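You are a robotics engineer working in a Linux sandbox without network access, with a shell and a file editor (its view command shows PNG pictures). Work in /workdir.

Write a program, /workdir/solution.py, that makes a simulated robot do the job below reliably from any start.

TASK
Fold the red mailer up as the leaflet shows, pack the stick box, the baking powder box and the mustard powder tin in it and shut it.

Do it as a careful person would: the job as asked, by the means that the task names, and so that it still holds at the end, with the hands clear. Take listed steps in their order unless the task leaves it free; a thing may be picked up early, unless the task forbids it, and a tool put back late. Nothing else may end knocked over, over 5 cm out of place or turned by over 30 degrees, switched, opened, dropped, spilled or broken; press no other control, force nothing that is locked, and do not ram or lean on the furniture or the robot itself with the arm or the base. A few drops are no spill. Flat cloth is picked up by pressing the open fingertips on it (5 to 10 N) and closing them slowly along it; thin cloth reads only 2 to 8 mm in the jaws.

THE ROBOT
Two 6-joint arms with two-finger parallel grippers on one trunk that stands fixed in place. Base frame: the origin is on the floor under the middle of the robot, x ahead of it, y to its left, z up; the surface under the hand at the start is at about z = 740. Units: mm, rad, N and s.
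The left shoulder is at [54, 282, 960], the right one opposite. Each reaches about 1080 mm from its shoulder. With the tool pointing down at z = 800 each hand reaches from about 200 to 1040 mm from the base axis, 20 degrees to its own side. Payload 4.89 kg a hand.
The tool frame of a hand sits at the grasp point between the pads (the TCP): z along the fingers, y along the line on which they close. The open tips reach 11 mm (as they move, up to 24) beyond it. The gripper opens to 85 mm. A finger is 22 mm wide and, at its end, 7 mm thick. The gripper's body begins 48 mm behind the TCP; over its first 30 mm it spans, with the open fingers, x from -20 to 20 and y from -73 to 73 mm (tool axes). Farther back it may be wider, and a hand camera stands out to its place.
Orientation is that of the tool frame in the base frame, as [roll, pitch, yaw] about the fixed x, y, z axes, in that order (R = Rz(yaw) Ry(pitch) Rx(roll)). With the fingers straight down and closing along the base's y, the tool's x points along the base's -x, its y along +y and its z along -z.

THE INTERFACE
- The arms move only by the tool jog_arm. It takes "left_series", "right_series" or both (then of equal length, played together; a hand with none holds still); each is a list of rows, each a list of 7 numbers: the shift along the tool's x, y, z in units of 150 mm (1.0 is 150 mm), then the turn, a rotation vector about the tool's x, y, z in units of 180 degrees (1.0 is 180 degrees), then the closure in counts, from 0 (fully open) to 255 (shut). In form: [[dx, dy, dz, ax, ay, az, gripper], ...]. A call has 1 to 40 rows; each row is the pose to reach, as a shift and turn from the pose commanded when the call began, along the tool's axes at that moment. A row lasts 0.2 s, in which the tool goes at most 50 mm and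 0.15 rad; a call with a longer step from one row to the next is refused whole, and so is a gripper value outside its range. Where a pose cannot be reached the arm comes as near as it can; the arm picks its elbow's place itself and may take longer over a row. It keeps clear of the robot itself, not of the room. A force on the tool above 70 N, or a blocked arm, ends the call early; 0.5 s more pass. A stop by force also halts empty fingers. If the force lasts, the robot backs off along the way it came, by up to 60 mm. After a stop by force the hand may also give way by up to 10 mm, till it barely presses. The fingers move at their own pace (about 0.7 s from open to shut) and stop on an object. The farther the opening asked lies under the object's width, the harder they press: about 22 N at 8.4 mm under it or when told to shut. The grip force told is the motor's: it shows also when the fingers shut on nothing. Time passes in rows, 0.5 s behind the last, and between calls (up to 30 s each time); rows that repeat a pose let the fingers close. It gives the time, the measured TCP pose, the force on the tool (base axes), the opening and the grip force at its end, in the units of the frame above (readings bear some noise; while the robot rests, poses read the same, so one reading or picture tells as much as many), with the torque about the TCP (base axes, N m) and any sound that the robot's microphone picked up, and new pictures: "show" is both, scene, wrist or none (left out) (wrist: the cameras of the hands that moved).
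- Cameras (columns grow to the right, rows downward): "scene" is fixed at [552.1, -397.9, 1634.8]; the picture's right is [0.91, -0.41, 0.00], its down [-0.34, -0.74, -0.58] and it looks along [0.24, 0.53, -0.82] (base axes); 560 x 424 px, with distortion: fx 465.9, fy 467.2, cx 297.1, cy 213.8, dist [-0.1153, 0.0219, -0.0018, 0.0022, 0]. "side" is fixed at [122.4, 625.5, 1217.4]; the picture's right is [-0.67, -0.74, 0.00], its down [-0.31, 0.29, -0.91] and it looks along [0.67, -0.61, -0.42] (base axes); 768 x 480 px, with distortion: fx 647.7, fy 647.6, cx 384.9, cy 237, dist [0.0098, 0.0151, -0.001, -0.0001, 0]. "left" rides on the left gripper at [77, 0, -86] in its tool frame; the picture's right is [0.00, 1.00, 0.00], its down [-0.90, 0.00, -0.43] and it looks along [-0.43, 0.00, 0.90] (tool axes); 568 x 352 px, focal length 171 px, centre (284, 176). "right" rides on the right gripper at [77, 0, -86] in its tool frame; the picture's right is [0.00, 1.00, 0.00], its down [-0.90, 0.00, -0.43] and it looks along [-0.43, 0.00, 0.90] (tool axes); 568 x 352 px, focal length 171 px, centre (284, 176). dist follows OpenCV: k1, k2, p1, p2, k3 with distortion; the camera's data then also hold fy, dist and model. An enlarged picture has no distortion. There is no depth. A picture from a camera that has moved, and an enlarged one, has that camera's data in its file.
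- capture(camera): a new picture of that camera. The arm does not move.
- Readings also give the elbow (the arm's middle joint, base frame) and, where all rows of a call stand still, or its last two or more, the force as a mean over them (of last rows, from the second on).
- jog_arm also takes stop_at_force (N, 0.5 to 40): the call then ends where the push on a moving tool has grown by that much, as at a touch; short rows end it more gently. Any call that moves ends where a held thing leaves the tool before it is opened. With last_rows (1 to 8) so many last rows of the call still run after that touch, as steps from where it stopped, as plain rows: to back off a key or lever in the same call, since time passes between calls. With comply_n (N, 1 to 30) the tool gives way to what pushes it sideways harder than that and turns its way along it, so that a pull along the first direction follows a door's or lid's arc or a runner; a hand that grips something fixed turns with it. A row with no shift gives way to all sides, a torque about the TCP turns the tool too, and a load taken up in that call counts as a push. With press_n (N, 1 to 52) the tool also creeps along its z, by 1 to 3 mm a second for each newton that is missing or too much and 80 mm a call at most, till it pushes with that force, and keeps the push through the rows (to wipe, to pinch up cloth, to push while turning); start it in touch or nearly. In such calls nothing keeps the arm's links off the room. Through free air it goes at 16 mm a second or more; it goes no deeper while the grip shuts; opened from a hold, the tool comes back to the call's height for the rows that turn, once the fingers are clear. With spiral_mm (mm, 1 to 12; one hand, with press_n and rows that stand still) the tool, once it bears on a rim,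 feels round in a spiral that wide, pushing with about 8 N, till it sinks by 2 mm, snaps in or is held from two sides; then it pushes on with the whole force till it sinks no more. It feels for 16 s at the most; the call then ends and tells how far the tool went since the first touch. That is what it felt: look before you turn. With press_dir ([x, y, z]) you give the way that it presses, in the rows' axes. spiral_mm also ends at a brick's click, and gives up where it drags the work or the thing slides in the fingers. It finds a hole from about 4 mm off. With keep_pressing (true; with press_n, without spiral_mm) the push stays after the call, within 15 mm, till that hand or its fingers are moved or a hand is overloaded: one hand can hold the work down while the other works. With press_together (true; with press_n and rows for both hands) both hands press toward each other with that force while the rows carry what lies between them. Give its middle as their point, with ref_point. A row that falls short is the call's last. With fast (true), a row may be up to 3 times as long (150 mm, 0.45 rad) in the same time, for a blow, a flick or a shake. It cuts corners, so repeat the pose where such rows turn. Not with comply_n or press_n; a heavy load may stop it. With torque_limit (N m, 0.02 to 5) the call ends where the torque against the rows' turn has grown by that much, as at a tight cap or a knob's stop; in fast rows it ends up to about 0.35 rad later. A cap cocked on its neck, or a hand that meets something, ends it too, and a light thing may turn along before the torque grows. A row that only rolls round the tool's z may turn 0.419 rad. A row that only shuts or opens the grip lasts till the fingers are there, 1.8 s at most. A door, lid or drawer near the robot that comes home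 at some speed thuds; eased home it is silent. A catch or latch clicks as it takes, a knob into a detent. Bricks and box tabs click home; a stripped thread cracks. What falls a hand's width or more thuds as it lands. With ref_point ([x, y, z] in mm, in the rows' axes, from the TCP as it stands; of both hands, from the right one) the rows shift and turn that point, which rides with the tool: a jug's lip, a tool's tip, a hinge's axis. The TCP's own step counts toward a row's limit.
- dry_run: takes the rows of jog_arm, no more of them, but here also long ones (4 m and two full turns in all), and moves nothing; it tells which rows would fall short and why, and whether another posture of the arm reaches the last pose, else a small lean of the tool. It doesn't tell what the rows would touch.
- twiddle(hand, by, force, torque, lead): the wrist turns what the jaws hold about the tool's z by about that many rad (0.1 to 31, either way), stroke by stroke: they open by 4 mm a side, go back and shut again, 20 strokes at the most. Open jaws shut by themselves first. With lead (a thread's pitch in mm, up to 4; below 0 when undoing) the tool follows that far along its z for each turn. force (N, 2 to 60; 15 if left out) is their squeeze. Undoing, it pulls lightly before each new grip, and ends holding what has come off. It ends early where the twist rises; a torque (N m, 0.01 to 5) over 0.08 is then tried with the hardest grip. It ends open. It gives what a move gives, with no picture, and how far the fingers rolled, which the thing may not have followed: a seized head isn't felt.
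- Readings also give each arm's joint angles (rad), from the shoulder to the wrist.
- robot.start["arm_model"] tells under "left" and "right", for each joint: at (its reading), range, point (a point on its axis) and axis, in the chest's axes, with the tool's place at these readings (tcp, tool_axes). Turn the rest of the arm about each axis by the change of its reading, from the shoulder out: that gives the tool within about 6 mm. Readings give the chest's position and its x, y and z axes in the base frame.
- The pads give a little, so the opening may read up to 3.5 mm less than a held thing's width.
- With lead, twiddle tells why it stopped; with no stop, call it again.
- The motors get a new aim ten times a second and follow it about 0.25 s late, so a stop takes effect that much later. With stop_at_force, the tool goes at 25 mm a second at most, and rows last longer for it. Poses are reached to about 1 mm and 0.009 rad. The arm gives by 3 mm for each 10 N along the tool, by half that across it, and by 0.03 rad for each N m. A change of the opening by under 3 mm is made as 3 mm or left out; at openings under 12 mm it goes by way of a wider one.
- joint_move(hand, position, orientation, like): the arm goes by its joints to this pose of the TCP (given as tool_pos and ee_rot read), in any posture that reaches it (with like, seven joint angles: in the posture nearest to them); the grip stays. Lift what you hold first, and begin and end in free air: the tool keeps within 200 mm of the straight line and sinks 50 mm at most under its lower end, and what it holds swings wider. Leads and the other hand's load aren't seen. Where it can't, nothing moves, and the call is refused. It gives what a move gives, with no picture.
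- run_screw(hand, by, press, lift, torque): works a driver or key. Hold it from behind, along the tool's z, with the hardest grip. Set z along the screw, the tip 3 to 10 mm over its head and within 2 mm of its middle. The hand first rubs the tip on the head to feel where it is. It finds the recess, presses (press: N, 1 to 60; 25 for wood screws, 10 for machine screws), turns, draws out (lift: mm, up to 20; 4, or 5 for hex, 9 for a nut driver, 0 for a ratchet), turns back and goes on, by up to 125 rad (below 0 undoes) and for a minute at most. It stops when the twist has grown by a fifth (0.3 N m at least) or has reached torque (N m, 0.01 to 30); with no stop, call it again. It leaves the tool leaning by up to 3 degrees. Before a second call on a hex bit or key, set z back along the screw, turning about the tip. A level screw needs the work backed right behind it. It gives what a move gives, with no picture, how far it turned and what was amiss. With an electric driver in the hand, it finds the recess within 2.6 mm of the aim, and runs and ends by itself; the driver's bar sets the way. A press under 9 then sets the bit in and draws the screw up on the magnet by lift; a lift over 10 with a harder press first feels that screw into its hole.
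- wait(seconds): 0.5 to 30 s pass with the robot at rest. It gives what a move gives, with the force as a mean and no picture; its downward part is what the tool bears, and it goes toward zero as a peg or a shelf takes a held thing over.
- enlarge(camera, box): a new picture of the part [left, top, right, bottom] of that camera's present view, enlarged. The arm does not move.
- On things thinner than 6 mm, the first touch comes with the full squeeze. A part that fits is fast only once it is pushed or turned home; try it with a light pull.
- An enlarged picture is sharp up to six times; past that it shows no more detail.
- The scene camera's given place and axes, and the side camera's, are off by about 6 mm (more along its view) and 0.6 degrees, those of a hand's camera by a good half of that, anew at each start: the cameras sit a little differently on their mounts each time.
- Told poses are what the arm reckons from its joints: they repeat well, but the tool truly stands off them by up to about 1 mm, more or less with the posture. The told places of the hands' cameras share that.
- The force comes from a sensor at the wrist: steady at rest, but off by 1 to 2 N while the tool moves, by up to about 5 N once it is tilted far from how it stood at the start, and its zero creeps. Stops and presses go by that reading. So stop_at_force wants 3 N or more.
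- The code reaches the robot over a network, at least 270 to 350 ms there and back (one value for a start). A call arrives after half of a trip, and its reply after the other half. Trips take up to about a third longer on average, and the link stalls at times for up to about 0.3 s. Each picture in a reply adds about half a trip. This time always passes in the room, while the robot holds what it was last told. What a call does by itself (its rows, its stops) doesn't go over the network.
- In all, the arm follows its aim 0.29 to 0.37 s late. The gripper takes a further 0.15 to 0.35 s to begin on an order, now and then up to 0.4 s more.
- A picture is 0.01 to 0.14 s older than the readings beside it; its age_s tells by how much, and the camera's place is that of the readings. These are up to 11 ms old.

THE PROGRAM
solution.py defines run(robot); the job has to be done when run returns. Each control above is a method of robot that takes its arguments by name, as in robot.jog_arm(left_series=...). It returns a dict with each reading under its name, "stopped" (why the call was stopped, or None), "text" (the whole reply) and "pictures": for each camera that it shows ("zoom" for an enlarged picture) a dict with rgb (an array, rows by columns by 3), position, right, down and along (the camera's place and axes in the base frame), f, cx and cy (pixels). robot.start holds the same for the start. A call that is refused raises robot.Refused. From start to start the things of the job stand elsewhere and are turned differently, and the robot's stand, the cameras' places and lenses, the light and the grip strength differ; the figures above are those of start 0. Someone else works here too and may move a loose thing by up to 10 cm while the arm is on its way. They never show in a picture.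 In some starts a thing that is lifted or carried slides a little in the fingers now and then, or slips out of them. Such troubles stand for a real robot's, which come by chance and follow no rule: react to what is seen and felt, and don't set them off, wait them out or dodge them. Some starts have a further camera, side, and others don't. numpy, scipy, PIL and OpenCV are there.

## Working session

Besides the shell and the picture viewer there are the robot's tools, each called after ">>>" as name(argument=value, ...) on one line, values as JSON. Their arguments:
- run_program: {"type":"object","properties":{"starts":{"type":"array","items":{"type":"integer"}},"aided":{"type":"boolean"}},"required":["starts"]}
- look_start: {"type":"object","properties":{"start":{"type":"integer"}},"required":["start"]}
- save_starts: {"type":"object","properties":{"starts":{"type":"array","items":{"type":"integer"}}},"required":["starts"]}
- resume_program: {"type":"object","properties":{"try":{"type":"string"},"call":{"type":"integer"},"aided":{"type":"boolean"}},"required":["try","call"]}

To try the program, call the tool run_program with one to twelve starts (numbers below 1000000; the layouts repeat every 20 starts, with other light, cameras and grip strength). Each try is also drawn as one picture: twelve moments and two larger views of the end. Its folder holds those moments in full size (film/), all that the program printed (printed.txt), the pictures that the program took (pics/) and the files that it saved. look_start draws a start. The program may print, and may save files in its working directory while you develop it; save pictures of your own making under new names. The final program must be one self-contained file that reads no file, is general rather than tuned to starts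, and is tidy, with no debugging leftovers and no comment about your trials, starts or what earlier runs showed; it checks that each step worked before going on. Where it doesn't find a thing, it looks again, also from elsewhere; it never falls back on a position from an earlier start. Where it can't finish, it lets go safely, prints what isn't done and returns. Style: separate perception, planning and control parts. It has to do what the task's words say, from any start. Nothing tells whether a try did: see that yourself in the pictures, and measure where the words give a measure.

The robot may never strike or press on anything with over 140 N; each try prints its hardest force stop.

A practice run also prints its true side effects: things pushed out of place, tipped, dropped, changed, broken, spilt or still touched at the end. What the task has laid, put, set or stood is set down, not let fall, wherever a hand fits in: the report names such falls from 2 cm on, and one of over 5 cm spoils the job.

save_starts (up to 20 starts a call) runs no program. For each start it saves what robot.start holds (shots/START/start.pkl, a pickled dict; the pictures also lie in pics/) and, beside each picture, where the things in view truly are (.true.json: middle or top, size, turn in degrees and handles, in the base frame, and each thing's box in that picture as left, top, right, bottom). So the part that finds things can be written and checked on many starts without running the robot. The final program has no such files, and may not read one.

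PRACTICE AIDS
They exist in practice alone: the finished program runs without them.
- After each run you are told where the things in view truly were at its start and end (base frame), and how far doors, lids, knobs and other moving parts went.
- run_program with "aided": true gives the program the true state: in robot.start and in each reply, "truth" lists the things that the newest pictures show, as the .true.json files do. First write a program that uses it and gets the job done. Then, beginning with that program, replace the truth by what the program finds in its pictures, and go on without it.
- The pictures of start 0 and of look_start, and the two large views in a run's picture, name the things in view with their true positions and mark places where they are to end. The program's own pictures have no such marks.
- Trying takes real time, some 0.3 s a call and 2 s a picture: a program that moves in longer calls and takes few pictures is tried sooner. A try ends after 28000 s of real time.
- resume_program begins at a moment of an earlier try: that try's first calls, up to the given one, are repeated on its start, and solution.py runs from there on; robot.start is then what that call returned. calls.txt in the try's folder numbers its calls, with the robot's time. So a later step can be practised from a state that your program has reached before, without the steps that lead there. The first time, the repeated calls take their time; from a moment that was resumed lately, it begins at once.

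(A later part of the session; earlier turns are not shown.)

```bash
cd /workdir; cat src/g*
```

```text
# ======================================================================================
# The job
# ======================================================================================
# Each step goes by the measured state, skips what is done and raises Trouble where it didn't work, so it can be run again.

def require(condition, complaint):
    if not condition:
        raise Trouble(complaint)


def find_everything(bench):
    views = bench.survey()
    for offset in (-70, 70, None):
        bench.table = Table(views, TABLE_LEVEL)
        cover, bench.mailer = bench.table.find_blank()
        if cover > 0.5:
            break
        require(offset, "the mailer isn't to be found")
        views = bench.survey(offset)
    bench.table.find_leaflet(bench.mailer)
    for hand in bench.arms:
        bench.calibrate(hand)
    for view in views:
        view.correct(bench.errors[view.hand])
    for thing in THINGS:
        bench.search(thing, views)


def park(bench, thing, span):
    """Carry a thing, low over the table, to a spot outside a span."""
    def plan(hand):
        return plan_parking(bench.arms[hand], bench.table, bench.mailer, bench.others(thing), thing, bench.things[thing], span)

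    hand, grip = bench.pick(thing, lambda hand: plan(hand)[0])
    _, spot, put = plan(hand)
    bench.carry(hand, grip.width, *bench.hands.route(hand, shifted(put, 12 * EZ, 0), grip.p[2] + 24))
    bench.lower(hand, put)
    bench.things[thing] = spot
    bench.release(hand)


def clear_the_way(bench):
    span = working_span(bench.mailer, working_frame(bench.table), bench.table)
    for thing in sorted(THINGS, key=lambda thing: -abs(bench.things[thing].origin[1])):
        if intrusion(thing, bench.things[thing], span) > 8:
            park(bench, thing, span)


def pry(bench, hand, flap, side, camera=1):
    """Raise a flat flap by friction on its cut edge and crease it over, while the other hand holds the card down."""
    hands = bench.hands
    up, clear, over, off = ([bench.placed(pose, side) for pose in way] for way in prying(flap, camera))
    inward = bench.mailer.frame.R @ (PANELS[flap.name].outward * (-side, -1, 0))
    start = shifted(up[0], -5 * inward)
    bench.travel(hand, shifted(start, 60 * EZ))
    if bench.angle(flap.name, side) < 14:
        hands.move(hand, shifted(start, 6 * EZ))
        hands.move(hand, shifted(start, -5 * EZ), step=1, stop_at_force=4)
        for newtons in (*range(6, flap.push - 3, 8), flap.push):
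            hands.press(hand, newtons, inward)
            require((hands.aim[hand].p - start.p) @ inward < 35, "the fingers found no hold on the card's edge")
        edge = hands.aim[hand]
        hands.move(hand, *[shifted(edge, pose.p - up[0].p) for pose in up[1:]],
                   press_n=flap.push, press_dir=list(map(float, inward @ edge.R)))
        hands.move(hand, *clear, step=6)
    hands.move(hand, *over, step=6)
    hands.move(hand, *off, step=15)
    bench.expect(flap_angles(flap, flap.rest), side)
    bench.look(hand, [sided(flap.name, side)])
    require(raised(bench, flap, side), "a flap didn't come up")


def raised(bench, flap, side):
    return sum(bench.angle(name, side) for name in flap_angles(flap, 0)) > flap.rest - 17


def raise_a_flap(bench, flaps):
    """See that one of these flaps stands up from the blank, wherever that lies; returns the flap and its side."""
    for flap, side in flaps:
        if raised(bench, flap, side):
            return flap, side
    flap, side, hand, camera, R = plan_prying(bench.arms, bench.table, bench.mailer.frame, flaps)
    bench.rest(hand)
    planned_at = bench.mailer.frame
    bench.hold_down(other(hand), flap, bench.placed(standing(flap.anchor, R, 5), side), flap.press)
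    bench.look(hand)
    require(apart(planned_at, bench.mailer.frame) < 15, "the blank has moved")
    pry(bench, hand, flap, side, camera)
    return flap, side


def place_the_blank(bench):
    """Draw the blank by a raised flap to where both arms can fold it."""
    goal = working_frame(bench.table)
    for _ in range(5):
        if apart(bench.mailer.frame, goal) < 20:
            return
        flap, side = raise_a_flap(bench, list(product((FRONT_FLAP, WING_FLAP), (1, -1))))
        hand, camera, frames = plan_drag(bench.arms, bench.table, bench.mailer, goal, flap, side)
        bench.release(hand)
        bench.rest(other(hand))
        bench.look(hand, [sided(flap.name, side)])
        require(apart(frames[0], bench.mailer.frame) < 30, "the blank has moved")
        way = [mirrored(pose, side) for pose in handle_grip(flap, camera)]
        bench.travel(hand, bench.placed(way[0]))
        bench.hands.move(hand, *map(bench.placed, way[1:]), step=15)
        bench.pinch(hand, "raised flap", 1, 9)
        eased = shifted(way[-1], EZ * np.clip(0.3 * bench.hands.force(hand)[2], 0, 4), 0)
        bench.hands.move(hand, *[frame.pose(eased) for frame in frames], step=12, turn=0.06)
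        bench.mailer = Mailer(frames[-1], bench.mailer.angles)
        bench.hands.move(hand, *map(bench.placed, way[::-1]), step=10)
        bench.look(hand, [sided(flap.name, side)], 25)
    raise Trouble("the blank doesn't come to its place")


def hold_side(bench, side):
    """Hold the blank down by the flat side panel opposite the hand that works."""
    pose = bench.placed(standing((-200, 0), leaning(25, 180, FRONT), 5), side)
    if bench.hold_down(HANDS[-side], "side panel", pose, 30):
        bench.look(HANDS[side])


def crease(bench, side, pushing, angles, entry, back, step=8):
    """Get behind a flap by way of the entry offsets, push it from the first angle to the second, and let it return to the third."""
    first, most, last = angles
    bench.reach(side, shifted(pushing(first), entry[0]))
    bench.work(side, [shifted(pushing(first), entry[1]), pushing(first)], step=20)
    bench.work(side, map(pushing, np.linspace(first, most, 24)), step=step)
    bench.work(side, map(pushing, np.linspace(most, last, 10)), step=2 * step)
    bench.draw_back(HANDS[side], back)


def lift_the_lid(bench, side):
    """Crease the back wall's fold by lifting the lid by its raised wing."""
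    hand = HANDS[side]
    bench.hold_down(other(hand), "base", bench.placed(standing((-30, -10), leaning(35, 180, FRONT), 5), side), 30)
    bench.look(hand, [sided(WING, side)])
    back, wing = bench.angle("back"), bench.angle(WING, side)
    bench.reach(side, wing_grip(back, wing, 85, 40))
    bench.work(side, [wing_grip(back, wing, 27, 40), wing_grip(back, wing)], step=20)
    bench.pinch(hand, "wing", 1, 6)
    bench.work(side, [wing_grip(angle, wing) for angle in np.linspace(back, 70, 16)], step=10)
    bench.work(side, [wing_grip(angle, wing) for angle in np.linspace(70, 35, 6)], step=20)
    bench.draw_back(hand, 60, 40)
    bench.expect({"back": 32})
    bench.look(hand, ["back", sided(WING, side)])
    require(bench.angle("back") > 22, "the lid didn't come up")


def raise_the_walls(bench):
    raise_a_flap(bench, [(FRONT_FLAP, 1), (FRONT_FLAP, -1)])
    side = 1 if bench.angle("back") > 22 else raise_a_flap(bench, [(WING_FLAP, 1), (WING_FLAP, -1)])[1]
    if bench.angle("back") <= 22:
        lift_the_lid(bench, side)
    if bench.angle("back") < 66:
        hold_side(bench, side)
        crease(bench, side, pushing_back_wall, (20, 165, 65), (vec(110, 0, 20), vec(90, 0, 0)), 130, 15)
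        bench.expect({"back": 77})
        bench.look(HANDS[side], ["back", "front", sided(WING, side)])
        require(bench.angle("back") >= 66, "the back wall doesn't stay up")
    if bench.angle("front") < 68:
        hold_side(bench, side)
        crease(bench, side, pushing_front_wall, (bench.angle("front") - 20, 160, 65), (vec(0, -40, 30), vec(0, -25, 5)), 70)
        bench.expect({"front": 78})
        bench.look(HANDS[side], ["front", "back"])
        require(bench.angle("front") >= 68, "the front wall doesn't stay up")


def turn_in_the_ears(bench):
    for side in (1, -1):
        ears = [ear for ear in (FRONT_EAR, BACK_EAR) if bench.angle(ear, side) < 72]
        if ears:
            hold_side(bench, side)
            for ear in ears:
                crease(bench, side, partial(pushing_ear, ear), (-25, 168, 70), (vec(90, 0, 50), vec(45, 0, 5)), 130)
                bench.expect({ear: 85}, side)
            bench.look(HANDS[side], ["front", "back"] + [sided(ear, side) for ear in ears])
            require(all(bench.angle(ear, side) >= 72 for ear in ears), "an ear doesn't stay in")


def hold_ears(bench, side):
    """Press on the ears of a side, which sets the front and back wall upright for the other side's inner wall."""
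    hand, hands = HANDS[side], bench.hands
    for _ in range(3):
        bench.look(hand, ["front", "back"])
        poses = [on_ears(*walls) for walls in np.linspace((bench.angle("front"), bench.angle("back")), (90, 90), 5)]
        bench.reach(side, shifted(poses[0], 45 * EZ))
        bench.holds[hand] = Hold("ears", None, 60, 60)
        bench.work(side, [shifted(poses[0], 14 * EZ)])
        bench.work(side, [shifted(poses[0], -16 * EZ)], step=3, stop_at_force=4)
        for a, b in zip(poses, poses[1:]):
            hands.press(hand, 8, rows=3)
            hands.press(hand, 8, rows=2, width=b.width, by=(bench.placed(b, side).p - bench.placed(a, side).p) * (1, 1, 0))
        hands.press(hand, 20, rows=6, keep_pressing=True)
        if abs(hands.aim[hand].p[2] - bench.placed(poses[-1], side).p[2] + 3) < 6:
            return
    raise Trouble("the fingers find no hold on the ears")


def locked(bench, side):
    return side in bench.latched and abs(bench.angle(OUTER, side) - 90) < 12


def clear_the_wing(bench, side):
    """Bend a wing and the lid back, out of the way of the inner wall and of the hand that folds it."""
    def bend_back(pushing, name, angles, rest):
        crease(bench, side, partial(pushing, bench.mailer.angles), angles, (vec(0, -20, 60), vec(0, -10, 25)), 70, 12)
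        bench.expect({name: rest}, side)
        bench.look(HANDS[side], ["back", "lid", sided(WING, side)])

    upright = locked(bench, -side)
    if bench.angle(WING, side) > (22 if upright else 65):
        bend_back(bending_wing, WING, (bench.angle(WING, side) + 20, -55, 10), 0)
    if upright and wing_room(bench.mailer.angles, side) < 3:
        lid = bench.angle("lid")
        most = 2 * min(lid, 0) - 1.5 * max(bench.angle(WING, side), 0) - 24
        bend_back(bending_lid, "lid", (lid + 12, most, lid + 5), most / 2 + 8)
        require(wing_room(bench.mailer.angles, side) > 1, "a wing stays in the way")


def raise_outer_wall(bench, side):
    """Lift the outer wall by the raised inner wall."""
    hand = HANDS[side]
    if not raised(bench, INNER_FLAP, side):
        pry(bench, hand, INNER_FLAP, side)
    bench.reach(side, inner_wall_grip(0, 75, 110, 40))
    bench.work(side, [inner_wall_grip(0, 75, width=40)], step=20)
    bench.pinch(hand, "inner wall", 1, 6)
    bench.work(side, [inner_wall_grip(outer, 75 + outer / 4) for outer in range(11, 89, 11)], step=20, stop_at_force=30)
    bench.work(side, [inner_wall_grip(outer, 75 + outer / 4) for outer in (65, 50)], step=20)
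    bench.draw_back(hand, 45, 50)
    bench.expect(side_angles(38, 87, 6), side)
    bench.look(hand, [sided(OUTER, side), sided(INNER, side)])
    require(bench.angle(OUTER, side) >= 28, "the outer wall doesn't stay up")


def roll_inner_wall(bench, side):
    """Roll the inner wall over the ears, till it is pinched against the outer wall."""
    hand = HANDS[side]
    if bench.angle(OUTER, side) > 72:
        keys, entry = [(90, 205), (90, 215)], (vec(10, 0, 70), vec(4, 0, 25))
    else:
        keys, entry = [(45, 138), (70, 158), (90, 180), (90, 200), (90, 215)], (vec(70, 0, 15), 45 * EX)
    start = rolling(*keys[0])
    bench.reach(side, shifted(start, entry[0]))
    bench.work(side, [shifted(start, entry[1]), start], step=12)
    bench.holds[hand] = Hold("rolled wall", 55, 80, 0)
    bench.work(side, [rolling(*row) for row in stages(keys, 4)], step=12)
    bench.expect({**side_angles(90, 213, 7), FRONT_EAR: 90, BACK_EAR: 90}, side)
    if not locked(bench, -side):
        hold_ears(bench, -side)
    bench.work(side, [rolling(*row) for row in stages([(90, 215), (90, 235), (90, 250), (90, 260)], 4)], step=12)
    bench.work(side, [locking(28, bench.hands.aim[hand].width)])
    bench.pinch(hand, "doubled wall", 6, 14)


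def press_tabs_home(bench, side, clicks):
    """Press on the doubled wall with the palm while the fingers loosen, till so many clicks have been heard."""
    hand, hands = HANDS[side], bench.hands
    if bench.holds_by(other(hand), "ears"):
        bench.release(other(hand))
    hands.set_opening(hand, 15)
    bench.work(side, [locking(13, 15)], step=5)
    for _ in range(5):
        hands.press(hand, 12)
        hands.press(hand, 12, width=0)
        hands.press(hand, 50, rows=6)
        hands.press(hand, 50, rows=9, width=16)
        if hands.clicks >= clicks:
            bench.latched.add(side)
            bench.expect(WALLS_UP, side)
            break
    hands.move(hand, shifted(hands.aim[hand], 10 * EZ))
    hands.sync(hand)
    bench.release(hand)


def check_side(bench, side):
    """Look at a side wall after the press. Where its tabs didn't click, it either stands wedged or has sprung back."""
    wedged, sprung = ({sided(name, side): angle for name, angle in side_angles(*state).items()} for state in ((90, 235, 65), (57, 174, 40)))
    if side not in bench.latched:
        bench.expect(wedged)
    bench.look(HANDS[side], ["front", "back", *(sided(name, side) for name in (WING, OUTER, INNER))], 12, [bench.mailer.folded(sprung)])
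    require(locked(bench, side), "the side wall's tabs didn't go home")


def fold_side(bench, side):
    """Raise the outer wall, roll the inner wall over the ears and press its tabs into the slots."""
    if locked(bench, side):
        return
    hand = HANDS[side]
    if locked(bench, -side):
        bench.hold_wall(-side, standing((EAR_X, -5), leaning(30, -90, FRONT), 35, 10))
    else:
        inside = standing(INNER_FLAP.anchor, leaning(15, 205, heading(220)), 5)
        bench.hold_down(other(hand), "inside", bench.placed(inside, side), INNER_FLAP.press, 120)
    bench.look(hand, ["front", "back", sided(WING, side), sided(OUTER, side)])
    if locked(bench, side):
        return
    bench.latched.discard(side)
    clear_the_wing(bench, side)
    if bench.angle(OUTER, side) < 28:
        raise_outer_wall(bench, side)
    clicks = bench.hands.clicks + 2
    roll_inner_wall(bench, side)
    press_tabs_home(bench, side, clicks)
    check_side(bench, side)


def fold_the_sides(bench):
    for side in sorted((1, -1), key=lambda side: -bench.angle(WING, side)):
        fold_side(bench, side)


def fold_wings_and_tuck(bench):
    fold_the_sides(bench)
    for side in (-1, 1):
        if bench.angle(WING, side) < 80:
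            bench.release(HANDS[side])
            bench.hold_wall(-side, wall_grip(30))
            bench.look(HANDS[side], [sided(WING, side), "lid"])
            pushing, first = partial(pushing_wing, bench.angle("lid")), bench.angle(WING, side) - 18
            crease(bench, side, pushing, (first, 182, 80), np.outer((-50, -25), pushing(first).R[:, 2]), 60, 12)
            bench.expect({WING: 91}, side)
            bench.look(HANDS[side], [sided(WING, side), "lid"])
            require(bench.angle(WING, side) >= 80, "a wing doesn't stay in")
    if bench.angle("tuck") < 30 or bench.angle("lid") > -26:
        bench.release("right")
        if bench.hold_wall(-1, wall_grip(30)):
            bench.look("right", ["lid", "tuck"])
        now = bench.angle("lid"), bench.angle("tuck")
        bench.reach(1, tuck_grip(*now, 115, 50))
        bench.work(1, [tuck_grip(*now, width=50)], step=20)
        bench.pinch("right", "tuck flap", 1, 6)
        bench.work(1, [tuck_grip(*row) for row in stages([now, (-72, 88), (-36, 44)], 10)], step=12)
        bench.draw_back("right", 60, 50)
        bench.expect({"lid": -35, "tuck": 44})
        bench.look("right", ["lid", "tuck"])
        require(bench.angle("tuck") >= 30 and bench.angle("lid") <= -26, "the lid doesn't stay back")


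def look_inside(bench, hand, thing):
    """Measure the box from above; returns the place in its frame where a thing lies in it, or None."""
    bench.rest(other(hand))
    for pose in OVERHEAD:
        bench.travel(hand, bench.placed(pose))
        view = bench.view(hand, around(bench.mailer.frame.point([(0, 0, 0), (0, 0, 70)]), 125))
        if not bench.locate(view):
            bench.look(hand, wander=25)
        frame = bench.mailer.frame
        for overlap, at in find_thing(view, thing, TABLE_LEVEL + CARD):
            if overlap > 0.72 and over_the_base(frame, at):
                bench.things[thing] = at
                return Frame(frame.local(at.origin), at.yaw - frame.yaw)
    return None


def leave_in_the_box(bench, hand, put):
    bench.hands.set_opening(hand, put.width + 5)
    del bench.holds[hand]
    bench.hands.move(hand, bench.placed(shifted(put, 95 * EZ, put.width + 5)), step=15)


def put_in(bench, packing):
    thing, hands, put = packing.thing, bench.hands, packing_grip(packing, packing.spot, GRIP_HEIGHT)

    def plan(hand):
        grip = plan_packing_grip(bench.arms[hand], bench.table, bench.mailer, bench.others(thing), packing, bench.things[thing])
        require(grip, f"the {thing.name} can't be gripped where it lies")
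        return grip

    hand, grip = bench.pick(thing, plan)
    beside = shifted(put, vec(200 * bench.arms[hand].inward, -35, 22), 0)
    bench.carry(hand, grip.width, *hands.route(hand, bench.placed(beside), grip.p[2] + 24))
    bench.look(other(hand))
    bench.rest(other(hand))
    way = shifted(beside, 63 * EZ), shifted(put, vec(0, -70, 85)), shifted(put, 85 * EZ)
    bench.carry(hand, grip.width, *map(bench.placed, way))
    if bench.lower(hand, bench.placed(put)) > 12:
        bench.carry(hand, grip.width, *map(bench.placed, way[::-1]))
        bench.carry(hand, grip.width, *hands.route(hand, shifted(grip, 20 * EZ, 0)))
        raise Trouble(f"the {thing.name} doesn't go into the box")
    leave_in_the_box(bench, hand, put)
    return hand


def put_right(bench, hand, packing, at):
    """Grip a thing that has come to lie off its spot in the box, and shift it there."""
    take, put = packing_grip(packing, at.origin, 4), packing_grip(packing, packing.spot, 4)
    bench.travel(hand, bench.placed(shifted(opened(take, 8), 95 * EZ)))
    bench.grip(hand, packing.thing, bench.placed(take), 8)
    bench.carry(hand, put.width, bench.placed(shifted(take, 4 * EZ)), bench.placed(shifted(put, 4 * EZ)))
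    bench.lower(hand, bench.placed(put))
    leave_in_the_box(bench, hand, put)


def push_home(bench, hand, push, at):
    start = max(push.start, at.origin @ push.way - push.gap - 6)
    bench.travel(hand, bench.placed(pushing_thing(push, at.origin, start, 105)))
    poses = [pushing_thing(push, at.origin, along) for along in (start, push.goal - push.gap, push.goal - push.gap - 4)]
    bench.hands.move(hand, bench.placed(shifted(poses[0], 16 * EZ)), step=15)
    require(not bench.hands.move(hand, bench.placed(poses[0]), step=6, stop_at_force=5), "the fingers don't fit in")
    bench.hands.move(hand, *map(bench.placed, poses[1:]), step=8)
    bench.hands.move(hand, bench.placed(shifted(poses[-1], 100 * EZ)), step=20)


def pack(bench, packing):
    """Put a thing in and push it to its place, clear of the next one's spot."""
    thing, push = packing.thing, packing.push
    hand = bench.hand_for(thing) if thing in bench.things else "right"
    outside = thing in bench.things and not over_the_base(bench.mailer.frame, bench.things[thing], 70)
    at = None if outside else look_inside(bench, hand, thing)
    if at is None:
        hand = put_in(bench, packing)
        at = look_inside(bench, hand, thing)
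    for _ in range(3):
        require(at, f"the {thing.name} isn't to be seen in the box")
        if not clear_of_the_lid(thing, at) and abs(at.origin[0] - packing.spot[0]) < 8:
            put_right(bench, hand, packing, at)
        elif push and at.origin @ push.way < push.goal - 5:
            push_home(bench, hand, push, at)
        else:
            return
        at = look_inside(bench, hand, thing)


def pack_the_things(bench):
    for packing in PACKINGS:
        pack(bench, packing)
    for thing in THINGS:
        require(look_inside(bench, "right", thing), f"the {thing.name} isn't to be seen in the box")


def reopen_the_lid(bench):
    """Bend a lid that hangs half shut back again."""
    bench.hold_down("left", "wall top", bench.placed(on_wall_top(), -1), 14)
    bench.look("right", ["lid", "tuck"])
    lid, tuck = bench.angle("lid"), bench.angle("tuck")
    crease(bench, 1, partial(raising_lid, tuck), (lid + 4, -75, -35), (vec(75, -16, 45), vec(45, -10, 15)), 90, 12)
    bench.expect({"lid": -30})
    bench.look("right", ["lid", "tuck"], 12, [bench.mailer.folded({"lid": lid})])
    require(bench.angle("lid") < 10, "the lid doesn't go back")


def lower_the_lid(bench):
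    """Bring the lid down with the tuck flap folded under it, till the flap is inside the front wall."""
    if bench.angle("lid") >= 10:
        reopen_the_lid(bench)
    bench.hold_wall(-1, wall_grip(30))
    bench.look("right", ["lid", "tuck"])
    lid, tuck = bench.angle("lid"), bench.angle("tuck")
    keys = [(lid, tuck, 50)] + [key for key in ((-16, 44, 50), (0, 52, 52), (12, 68, 50)) if key[0] > lid and key[1] >= tuck - 5]
    start = lowering_lid(*keys[0])
    if bench.arms["right"].margin(bench.placed(shifted(start, vec(0, 15, 30)))) < 0:
        start, keys = shifted(start, 60 * EX), keys[len(keys) > 1:]  # far from the robot, the lid is first taken nearer to the arm
    bench.reach(1, shifted(start, vec(0, 15, 30)))
    bench.work(1, [shifted(start, 15 * EY), start, lowering_lid(*keys[0])], step=10)
    bench.work(1, [lowering_lid(*row) for row in stages(keys + [(14, 85, 48), (14, 100, 46), (14, 114, 44)], 5)], step=10)
    bench.rest("left")
    keys = (14, 114, 44), (30, 114, 40), (45, 114, 38), (55, 114, 36), (66, 114, 34)
    bench.work(1, [lowering_lid(*row) for row in stages(keys, 5)], step=10)
    bench.work(1, [tucking(*row) for row in stages([(66, 114, 34, 34), (73, 106, 27, 36), (79, 98, 17, 40)], 5)], step=10)
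    bench.work(1, [pressing_lid(*row) for row in stages([(79, 46), (82, 85)], 9) + [(85, 85), (88, 85), (90, 85)]], step=6)


def shut_the_lid(bench):
    hands, lowered = bench.hands, bench.angle("lid") > 70
    if lowered:
        bench.reach(1, shifted(pressing_lid(bench.angle("lid"), 85), 40 * EZ))
        bench.work(1, [pressing_lid(bench.angle("lid"), 85)], step=10)
    else:
        lower_the_lid(bench)
    hands.press("right", 25 if lowered else 10, rows=8)
    proud = hands.aim["right"].p[2] - bench.placed(pressing_lid(90, 85)).p[2]
    hands.move("right", shifted(hands.aim["right"], 40 * EZ), step=8)
    hands.sync("right")
    hands.move("right", shifted(hands.aim["right"], bench.mailer.frame.R @ vec(0, -100, 120)))
    bench.expect({"lid": 90, "tuck": 88})
    bench.look("right", ["lid", "tuck"], 15, [bench.mailer.folded({"lid": 78, "tuck": 100})], profile_lookouts(bench.mailer.frame))
    require(proud < 4 and bench.angle("lid") > 86, "the lid doesn't stay shut")


def recover(bench):
    """Let go of everything and measure the mailer afresh."""
    for hand in bench.arms:
        bench.let_go(hand)
    if bench.mailer is not None:
        bench.rest("left")
        bench.look("right", [name for name in HINGES if name not in (TOP, sided(TOP, -1))], 25)


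STEPS = (("find the mailer and the things", find_everything), ("clear the way", clear_the_way),
         ("draw the blank to the middle", place_the_blank), ("raise the front and back wall", raise_the_walls),
         ("turn in the ears", turn_in_the_ears), ("fold the side walls", fold_the_sides),
         ("fold the wings and the tuck flap", fold_wings_and_tuck), ("pack the things", pack_the_things),
         ("shut the lid", shut_the_lid))


def run(robot):
    bench = Bench(robot)
    for index, (name, step) in enumerate(STEPS):
        for tries_left in (3, 2, 1, 0):
            try:
                step(bench)
                break
            except (Trouble, robot.Refused) as trouble:
                print(f"{name}: {trouble}")
                try:
                    recover(bench)
                except (Trouble, robot.Refused) as trouble:
                    print(f"{name}: {trouble}")
                if not tries_left:
                    print("Not done:", "; ".join(name for name, _ in STEPS[index:]))
                    return
    for hand in bench.arms:
        bench.rest(hand)
    print("The mailer is folded, packed and shut.")
```

```bash
cd /workdir; cat src/f*
```

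```text
# ======================================================================================
# Control
# ======================================================================================

class Hands:
    """Moves the two hands along poses given in the base frame, and takes their pictures."""

    def __init__(self, robot):
        self.robot, self.readings = robot, dict(robot.start)
        self.arms = {hand: Arm(model, robot.start["chest position"]) for hand, model in robot.start["arm_model"].items()}
        self.aim = {hand: self.measured(hand)._replace(width=min(self.opening(hand), MAX_OPENING)) for hand in self.arms}
        self.clicks = 0
        self.readings.update(size=robot.start["pictures"]["left"]["rgb"].shape[:2], f=robot.start["pictures"]["left"]["f"])

    def measured(self, hand):
        R = Rotation.from_euler("xyz", self.readings[hand + "_ee_rot"]).as_matrix()
        return Pose(vec(*self.readings[hand + "_tool_pos"]), R)

    def force(self, hand):
        return vec(*self.readings[hand + "_wrist_force"])

    def opening(self, hand):
        return self.readings[hand + "_gripper_width"]

    def sync(self, hand, share=1.0):
        """Go on from where the hand really is, or from so far towards it."""
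        aim, real = self.aim[hand], self.measured(hand)
        self.aim[hand] = Pose(aim.p + share * (real.p - aim.p), aim.R @ rot(share * rotvec(aim.R.T @ real.R)), aim.width)

    def rows(self, paths, step, turn):
        """The paths cut into rows that are short enough, with the opening changing evenly on the way."""
        last, rows = {hand: self.aim[hand] for hand in paths}, []
        for poses in zip(*paths.values()):
            ends = {hand: pose if pose.width is not None else pose._replace(width=last[hand].width)
                    for hand, pose in zip(paths, poses)}
            turns = {hand: rotvec(last[hand].R.T @ ends[hand].R) for hand in paths}
            count = int(np.ceil(max(max(np.linalg.norm(ends[hand].p - last[hand].p) / step,
                                        np.linalg.norm(turns[hand]) / turn, 1) for hand in paths) - 1e-6))
            for t in np.arange(1, count + 1) / count:
                rows.append({hand: Pose(a.p + t * (ends[hand].p - a.p), a.R @ rot(t * turns[hand]),
                                        a.width + t * (ends[hand].width - a.width)) for hand, a in last.items()})
            last = ends
        return rows

    def _distance(self, row):
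        return max(np.linalg.norm(pose.p - self.aim[hand].p) + 200 * np.linalg.norm(rotvec(pose.R.T @ self.aim[hand].R))
                   + abs(pose.width - self.opening(hand)) / 4 for hand, pose in row.items())

    def follow(self, paths, step=40, turn=0.14, carrying=False, **options):
        """Play paths ({hand: poses}) together. Tells whether a touch, a press that came home or a lost load ended them."""
        rows, interruptions = self.rows(paths, step, turn), 0
        while rows:
            batch = rows[:40]
            while any(np.linalg.norm(rotvec(self.aim[hand].R.T @ row[hand].R)) > 2.8 for row in batch for hand in row):
                batch = batch[:-1]
            series = {}
            for hand in paths:
                start = self.aim[hand]
                series[hand + "_series"] = [[*map(float, (row[hand].p - start.p) @ start.R / 150),
                                             *map(float, rotvec(start.R.T @ row[hand].R) / np.pi),
                                             int(round(np.clip(255 - 3 * row[hand].width, 0, 255)))] for row in batch]
            reply = self.robot.jog_arm(**series, **options)
            self.readings.update(reply)
            self.clicks += sum(line.count("click") for line in reply["text"].splitlines() if line.startswith("heard"))
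            self.aim.update(batch[-1])
            rows, stop, short = rows[len(batch):], reply["stopped"], "short by" in reply["text"]
            if stop or short or "press_n" in options:
                for hand in paths:
                    self.sync(hand)
            if stop and ("as was asked" in stop or carrying and "left the tool" in stop or "press_n" in options and "limit" in stop):
                return True
            if stop and "left the tool" in stop and interruptions < 4:
                # Card that springs off the fingers ends a call like a thing that is lost: go on from here.
                interruptions += 1
                reached = min(range(len(batch)), key=lambda i: self._distance(batch[i]))
                for hand in paths:
                    self.aim[hand] = self.aim[hand]._replace(width=batch[reached][hand].width)
                rest = batch[min(reached + 1, len(batch) - 1):] + rows
                rows = self.rows({hand: [row[hand] for row in rest] for hand in paths}, step, turn)
            elif stop:
                raise Trouble(stop)
            elif short and self._distance({hand: pose._replace(width=self.opening(hand)) for hand, pose in batch[-1].items()}) > 15:
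                raise Trouble("a pose is out of reach")
        return False

    def move(self, hand, *poses, **options):
        return self.follow({hand: poses}, **options)

    def set_opening(self, hand, width):
        self.move(hand, *[self.aim[hand]._replace(width=width)] * 2)

    def press(self, hand, newtons, direction=-EZ, rows=4, width=None, by=np.zeros(3), **options):
        pose = shifted(self.aim[hand], by, width)
        self.move(hand, *[pose] * rows, press_n=newtons, press_dir=list(map(float, unit(direction) @ pose.R)), **options)

    def route(self, hand, goal, height=0):
        """Poses that lead up to a height, across with the last joint staying in its range, and down to the goal."""
        arm, start = self.arms[hand], self.aim[hand]
        a, b = (Pose(vec(*pose.p[:2], max(pose.p[2], height)), pose.R) for pose in (start, goal))
        across = []
        for t in np.linspace(0, 1, 9)[1:]:
            p, z = a.p + t * (b.p - a.p), unit((1 - t) * a.R[:, 2] + t * b.R[:, 2])
            width = None if goal.width is None else start.width + min(1, 2 * t) * (goal.width - start.width)
            across.append(Pose(p, arm.with_spin(p, z, (1 - t) * arm.spin(a) + t * arm.spin(b)), width))
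        return [a] + across + [goal]

    def fly_both(self, goals, height=0):
        self.follow({hand: self.route(hand, goal, height) for hand, goal in goals.items()}, step=45)

    def picture(self, hand, points=None):
        """A picture from a hand's camera, of all that it sees or enlarged to what holds these points."""
        pose = self.measured(hand)
        height, width = self.readings["size"]
        box = np.array([0, 0, width, height], float)
        if points is not None:
            seen = ((points - pose.p) @ pose.R - CAMERA_PLACE) @ CAMERA_AXES.T
            pixels = self.readings["f"] * seen[:, :2] / np.maximum(seen[:, 2:], 30) + box[2:] / 2
            low, high = np.clip(pixels.min(0), 0, box[2:]), np.clip(pixels.max(0), 0, box[2:])
            half = box[2:] / 2 * np.clip(((high - low + 16) / box[2:]).max(), 0.2, 1)
            middle = np.clip((low + high) / 2, half, box[2:] - half)
            box = np.r_[middle - half, middle + half]
        return self.robot.enlarge(camera=hand, box=[int(v) for v in box])["pictures"]["zoom"], pose




Hold = namedtuple("Hold", "name width lift back")  # what a hand holds, and the opening and way by which it lets go


class Bench:
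    """What is known of the table, the mailer and the things, and the hands' ways of looking at and handling them."""

    def __init__(self, robot):
        self.hands = Hands(robot)
        self.arms = self.hands.arms
        self.white = {hand: table_white(robot.start["pictures"][hand], TABLE_LEVEL) for hand in self.arms}
        self.errors = {hand: np.zeros(6) for hand in self.arms}
        self.table = self.mailer = None
        self.things = {}
        self.holds = {}
        self.latched = set()  # the sides whose tabs have clicked home

    def angle(self, name, side=1):
        return self.mailer.angles[sided(name, side)]

    def expect(self, angles, side=1):
        self.mailer = self.mailer.folded({sided(name, side): angle for name, angle in angles.items()})

    def placed(self, pose, side=1):
        return self.mailer.frame.pose(mirrored(pose, side))

    def others(self, thing):
        return {name: frame for name, frame in self.things.items() if name is not thing}

    # ---- moving

    def clearances(self, hand, pose):
        """The room to the card, to things on the table, to the leaflet, to the other arm and to the arm's limits."""
        balls = self.arms[hand].balls(pose)
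        others = self.arms[other(hand)].balls(self.hands.aim[other(hand)])
        return vec((self.mailer.distance(balls[:, :3]) - balls[:, 3]).min(),
                   (balls[:, 2] - balls[:, 3]).min() - TABLE_LEVEL - THING_HEIGHT,
                   room(balls, self.table), gap(balls, others), self.arms[hand].margin(pose))

    def travel(self, hand, goal):
        """Let go of what the hand holds and go to a pose by the lowest route that is clear."""
        self.release(hand)
        ends = self.hands.aim[hand], goal._replace(width=self.hands.aim[hand].width if goal.width is None else goal.width)
        if np.linalg.norm(ends[0].p - goal.p) < 2 and np.allclose(ends[0].R, goal.R, atol=0.01) and ends[0].width == ends[1].width:
            return
        at_ends = [self.clearances(hand, end) for end in ends]

        def spare(pose):
            wanted = [free + 0.25 * np.linalg.norm(pose.p - end.p) for end, free in zip(ends, at_ends)]
            return (self.clearances(hand, pose) - np.minimum(np.minimum(*wanted), 20)).min() + 4

        best, most = None, -np.inf
        for height in (0, 70, 120, 170, 230, 290, 350):
            route = self.hands.route(hand, ends[1], TABLE_LEVEL + height)
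            least = min(spare(row[hand]) for row in self.hands.rows({hand: route}, 20, 0.2))
            if least > most:
                best, most = route, least
            if least >= 0:
                break
        self.hands.move(hand, *best, step=45)
        self.hands.sync(hand, 0.5)

    def rest(self, hand):
        self.travel(hand, Pose(vec(450, -480 * self.arms[hand].inward, TABLE_LEVEL + 340), DOWN))

    def work(self, side, poses, **options):
        """Move a side's hand along poses that are planned on the mailer."""
        return self.hands.move(HANDS[side], *[self.placed(pose, side) for pose in poses], **options)

    def reach(self, side, pose):
        self.travel(HANDS[side], self.placed(pose, side))

    def draw_back(self, hand, by, width=None):
        """Draw the hand back along its fingers, as far as the arm's reach allows."""
        if width is not None:
            self.hands.set_opening(hand, width)
        poses = [withdrawn(self.hands.aim[hand], share * by) for share in (1, 0.85, 0.7, 0.55)]
        self.hands.move(hand, next((pose for pose in poses if self.arms[hand].margin(pose) > -5), poses[-1]))

    # ---- looking

    def view(self, hand, points=None):
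        view = View(hand, *self.hands.picture(hand, points), self.white[hand], self.errors[hand])
        view.hide(self.arms[other(hand)].balls(self.hands.aim[other(hand)]))
        return view

    def survey(self, offset=0):
        """Pictures of the whole table from high above."""
        views = []
        for x in (520 + offset, 740 + offset):
            self.hands.fly_both({hand: Pose(vec(x, -(260 + offset) * arm.inward, TABLE_LEVEL + 440), DOWN, MAX_OPENING)
                                 for hand, arm in self.arms.items()}, TABLE_LEVEL + 340)
            views += [self.view(hand) for hand in self.arms]
        return views

    def calibrate(self, hand):
        """Find a camera's mounting error and the blank's place from pictures of it taken from all round."""
        self.rest(other(hand))
        views = []
        for pose in calibration_poses(self.arms[hand], self.table, self.mailer.frame):
            self.travel(hand, pose)
            views.append(self.view(hand, around(self.mailer.corners(), 10)))
        start = fit_silhouette(views[0], self.mailer, (), 30)
        fit = fit_edges(views, start, np.r_[20, 20, 0, 5, np.zeros(len(HINGES))], np.zeros(6),
                        (4, 4, 4, 0.5, 0.5, 0.5), (24, 14, 8, 4, 4, 2.5, 2.5))
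        if support(fit) < 0.65:
            raise Trouble("the pictures of the blank don't agree")
        self.mailer, self.errors[hand] = fit.mailer, fit.error

    def look(self, hand, loose=(), wander=8, otherwise=(), first=()):
        """Measure anew where the mailer lies and how its loose creases stand, from further places if need be.

        `otherwise` are other guesses at the mailer, for a move that may have gone wrong; `first` are poses to try first."""
        poses = [*first, *lookouts(self.mailer.frame, -self.arms[hand].inward)]
        for pose in [pose for pose in poses if self.clearances(hand, pose).min() > 5]:
            self.travel(hand, pose)
            view = self.view(hand, around(self.mailer.corners(), 2 * wander))
            if self.locate(view, loose, wander, otherwise):
                return
            wander = max(50, 2 * wander)
        raise Trouble("the mailer isn't to be made out")

    def locate(self, view, loose=(), wander=8, otherwise=()):
        fit = locate_mailer(view, [self.mailer, *otherwise], loose, self.errors[view.hand], wander)
        good = support(fit) > 0.6 and mismatch(view, fit.mailer) < 0.05
        if good:
            self.mailer = fit.mailer
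        return good

    def glance(self, hand, thing, radius, level=TABLE_LEVEL):
        """Look for a thing near its last place from where the hand is. Tells whether it was seen."""
        last = self.things[thing].origin
        fits = find_thing(self.view(hand, around(last[None], radius + thing.length / 2)), thing, level)
        fits = [frame for overlap, frame in fits if overlap > 0.78 and np.linalg.norm(frame.origin - last) < radius]
        if fits:
            self.things[thing] = fits[0]
        return bool(fits)

    def hand_for(self, thing):
        return "left" if self.things[thing].origin[1] > 0 else "right"

    def sight(self, thing):
        """Look at a thing from near by, from further sides if need be. Tells whether it was seen."""
        hand = self.hand_for(thing)
        poses = [pose for pose in thing_lookouts(self.arms[hand], self.things[thing].origin) if self.clearances(hand, pose).min() > 10]
        for pose in poses[:4]:
            self.travel(hand, pose)
            if self.glance(hand, thing, 130):
                return True
        return False

    def search(self, thing, views=None):
        """Find a thing anywhere on the table."""
        for offset in (0, -70, 70):
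            for frame in candidates(views or self.survey(offset), thing, self.table)[:3]:
                self.things[thing] = frame
                if self.sight(thing):
                    return
            self.things.pop(thing, None)
            views = None
        raise Trouble(f"the {thing.name} isn't to be found")

    # ---- holding the mailer

    def holds_by(self, hand, name):
        return hand in self.holds and self.holds[hand].name == name

    def hold_down(self, hand, name, pose, newtons, back=60):
        """Press the card on the table with the shut fingertips. Tells whether the hold is a new one."""
        if self.holds_by(hand, name):
            return False
        self.travel(hand, withdrawn(pose, back))
        self.hands.move(hand, pose)
        free = self.hands.force(hand)
        self.holds[hand] = Hold(name, None, 30, back)
        self.hands.press(hand, newtons, rows=8)
        strain = (self.hands.force(hand) - free) * (0.25, 0.25, 0)
        self.hands.press(hand, newtons, rows=5, by=strain, keep_pressing=True)
        return True

    def hold_wall(self, side, grip):
        """Pinch a finished side wall. Tells whether the hold is a new one."""
        hand = HANDS[side]
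        if self.holds_by(hand, "wall"):
            return False
        self.reach(side, withdrawn(grip._replace(width=30), 60))
        self.holds[hand] = Hold("wall", 24, 0, 80)
        self.work(side, [grip._replace(width=30)], step=20)
        self.pinch(hand, "side wall", 6, 16)
        return True

    def pinch(self, hand, name, least, most):
        self.hands.set_opening(hand, 0)
        if not least <= self.hands.opening(hand) <= most:
            raise Trouble(f"the fingers missed the {name}")

    def release(self, hand):
        if hand in self.holds:
            hold = self.holds.pop(hand)
            if hold.width:
                self.hands.set_opening(hand, hold.width)
            if hold.lift:
                self.hands.move(hand, shifted(self.hands.aim[hand], hold.lift * EZ), step=15)
                self.hands.sync(hand)
            if hold.back:
                self.draw_back(hand, hold.back)

    def let_go(self, hand):
        """From wherever a step has ended: set down or let go what the hand holds, and take it up and away."""
        self.hands.sync(hand)
        if hand in self.holds and self.holds[hand].name in THINGS:
            self.lower(hand, shifted(self.hands.aim[hand], -120 * EZ))
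        elif hand not in self.holds and self.hands.aim[hand].width < 1 < self.hands.opening(hand):
            self.hands.set_opening(hand, min(self.hands.opening(hand) + 25, MAX_OPENING))
        self.release(hand)
        if self.hands.aim[hand].p[2] < TABLE_LEVEL + 240:
            self.draw_back(hand, 70)

    # ---- handling things

    def carries(self, hand, span):
        return abs(self.hands.opening(hand) - span) < 5

    def pick(self, thing, plan):
        """Take a thing by the grip that plan(hand) gives for where it is last seen, just before the fingers go down."""
        if thing not in self.things or not self.sight(thing):
            self.search(thing)
        for _ in range(4):
            hand, seen = self.hand_for(thing), self.things[thing]
            self.travel(hand, shifted(opened(plan(hand)), 50 * EZ))
            if not self.glance(hand, thing, 130) and not self.sight(thing):
                self.search(thing)
            if np.linalg.norm(self.things[thing].origin - seen.origin) < 4:
                break
        grip = plan(hand)
        self.travel(hand, shifted(opened(grip), 35 * EZ))
        self.grip(hand, thing, grip)
        return hand, grip

    def grip(self, hand, thing, grip, play=26):
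        """Go down round a thing and shut the fingers on it."""
        blocked = self.hands.move(hand, opened(grip, play), step=10, stop_at_force=6)
        if not blocked:
            self.hands.move(hand, grip._replace(width=0), grip._replace(width=0))
        if blocked or not self.carries(hand, grip.width):
            self.hands.set_opening(hand, opened(grip, play).width)
            self.hands.move(hand, shifted(self.hands.aim[hand], 70 * EZ))
            raise Trouble(f"the fingers missed the {thing.name}")
        self.holds[hand] = Hold(thing, grip.width + 5, 60, 0)

    def carry(self, hand, span, *poses):
        lost = self.hands.move(hand, *[pose._replace(width=0) for pose in poses], step=30, carrying=True)
        thing = self.holds[hand].name
        self.things[thing] = Frame((*self.hands.aim[hand].p[:2], TABLE_LEVEL), 0)
        if lost or not self.carries(hand, span):
            self.holds[hand] = Hold(None, MAX_OPENING, 60, 0)
            raise Trouble(f"the {thing.name} slipped out of the fingers")

    def lower(self, hand, pose):
        """Lower what the hand holds till it bears. Tells how far above the pose that is."""
        self.hands.move(hand, shifted(pose, -3 * EZ, 0), step=6, stop_at_force=4)
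        return self.hands.aim[hand].p[2] - pose.p[2]
```

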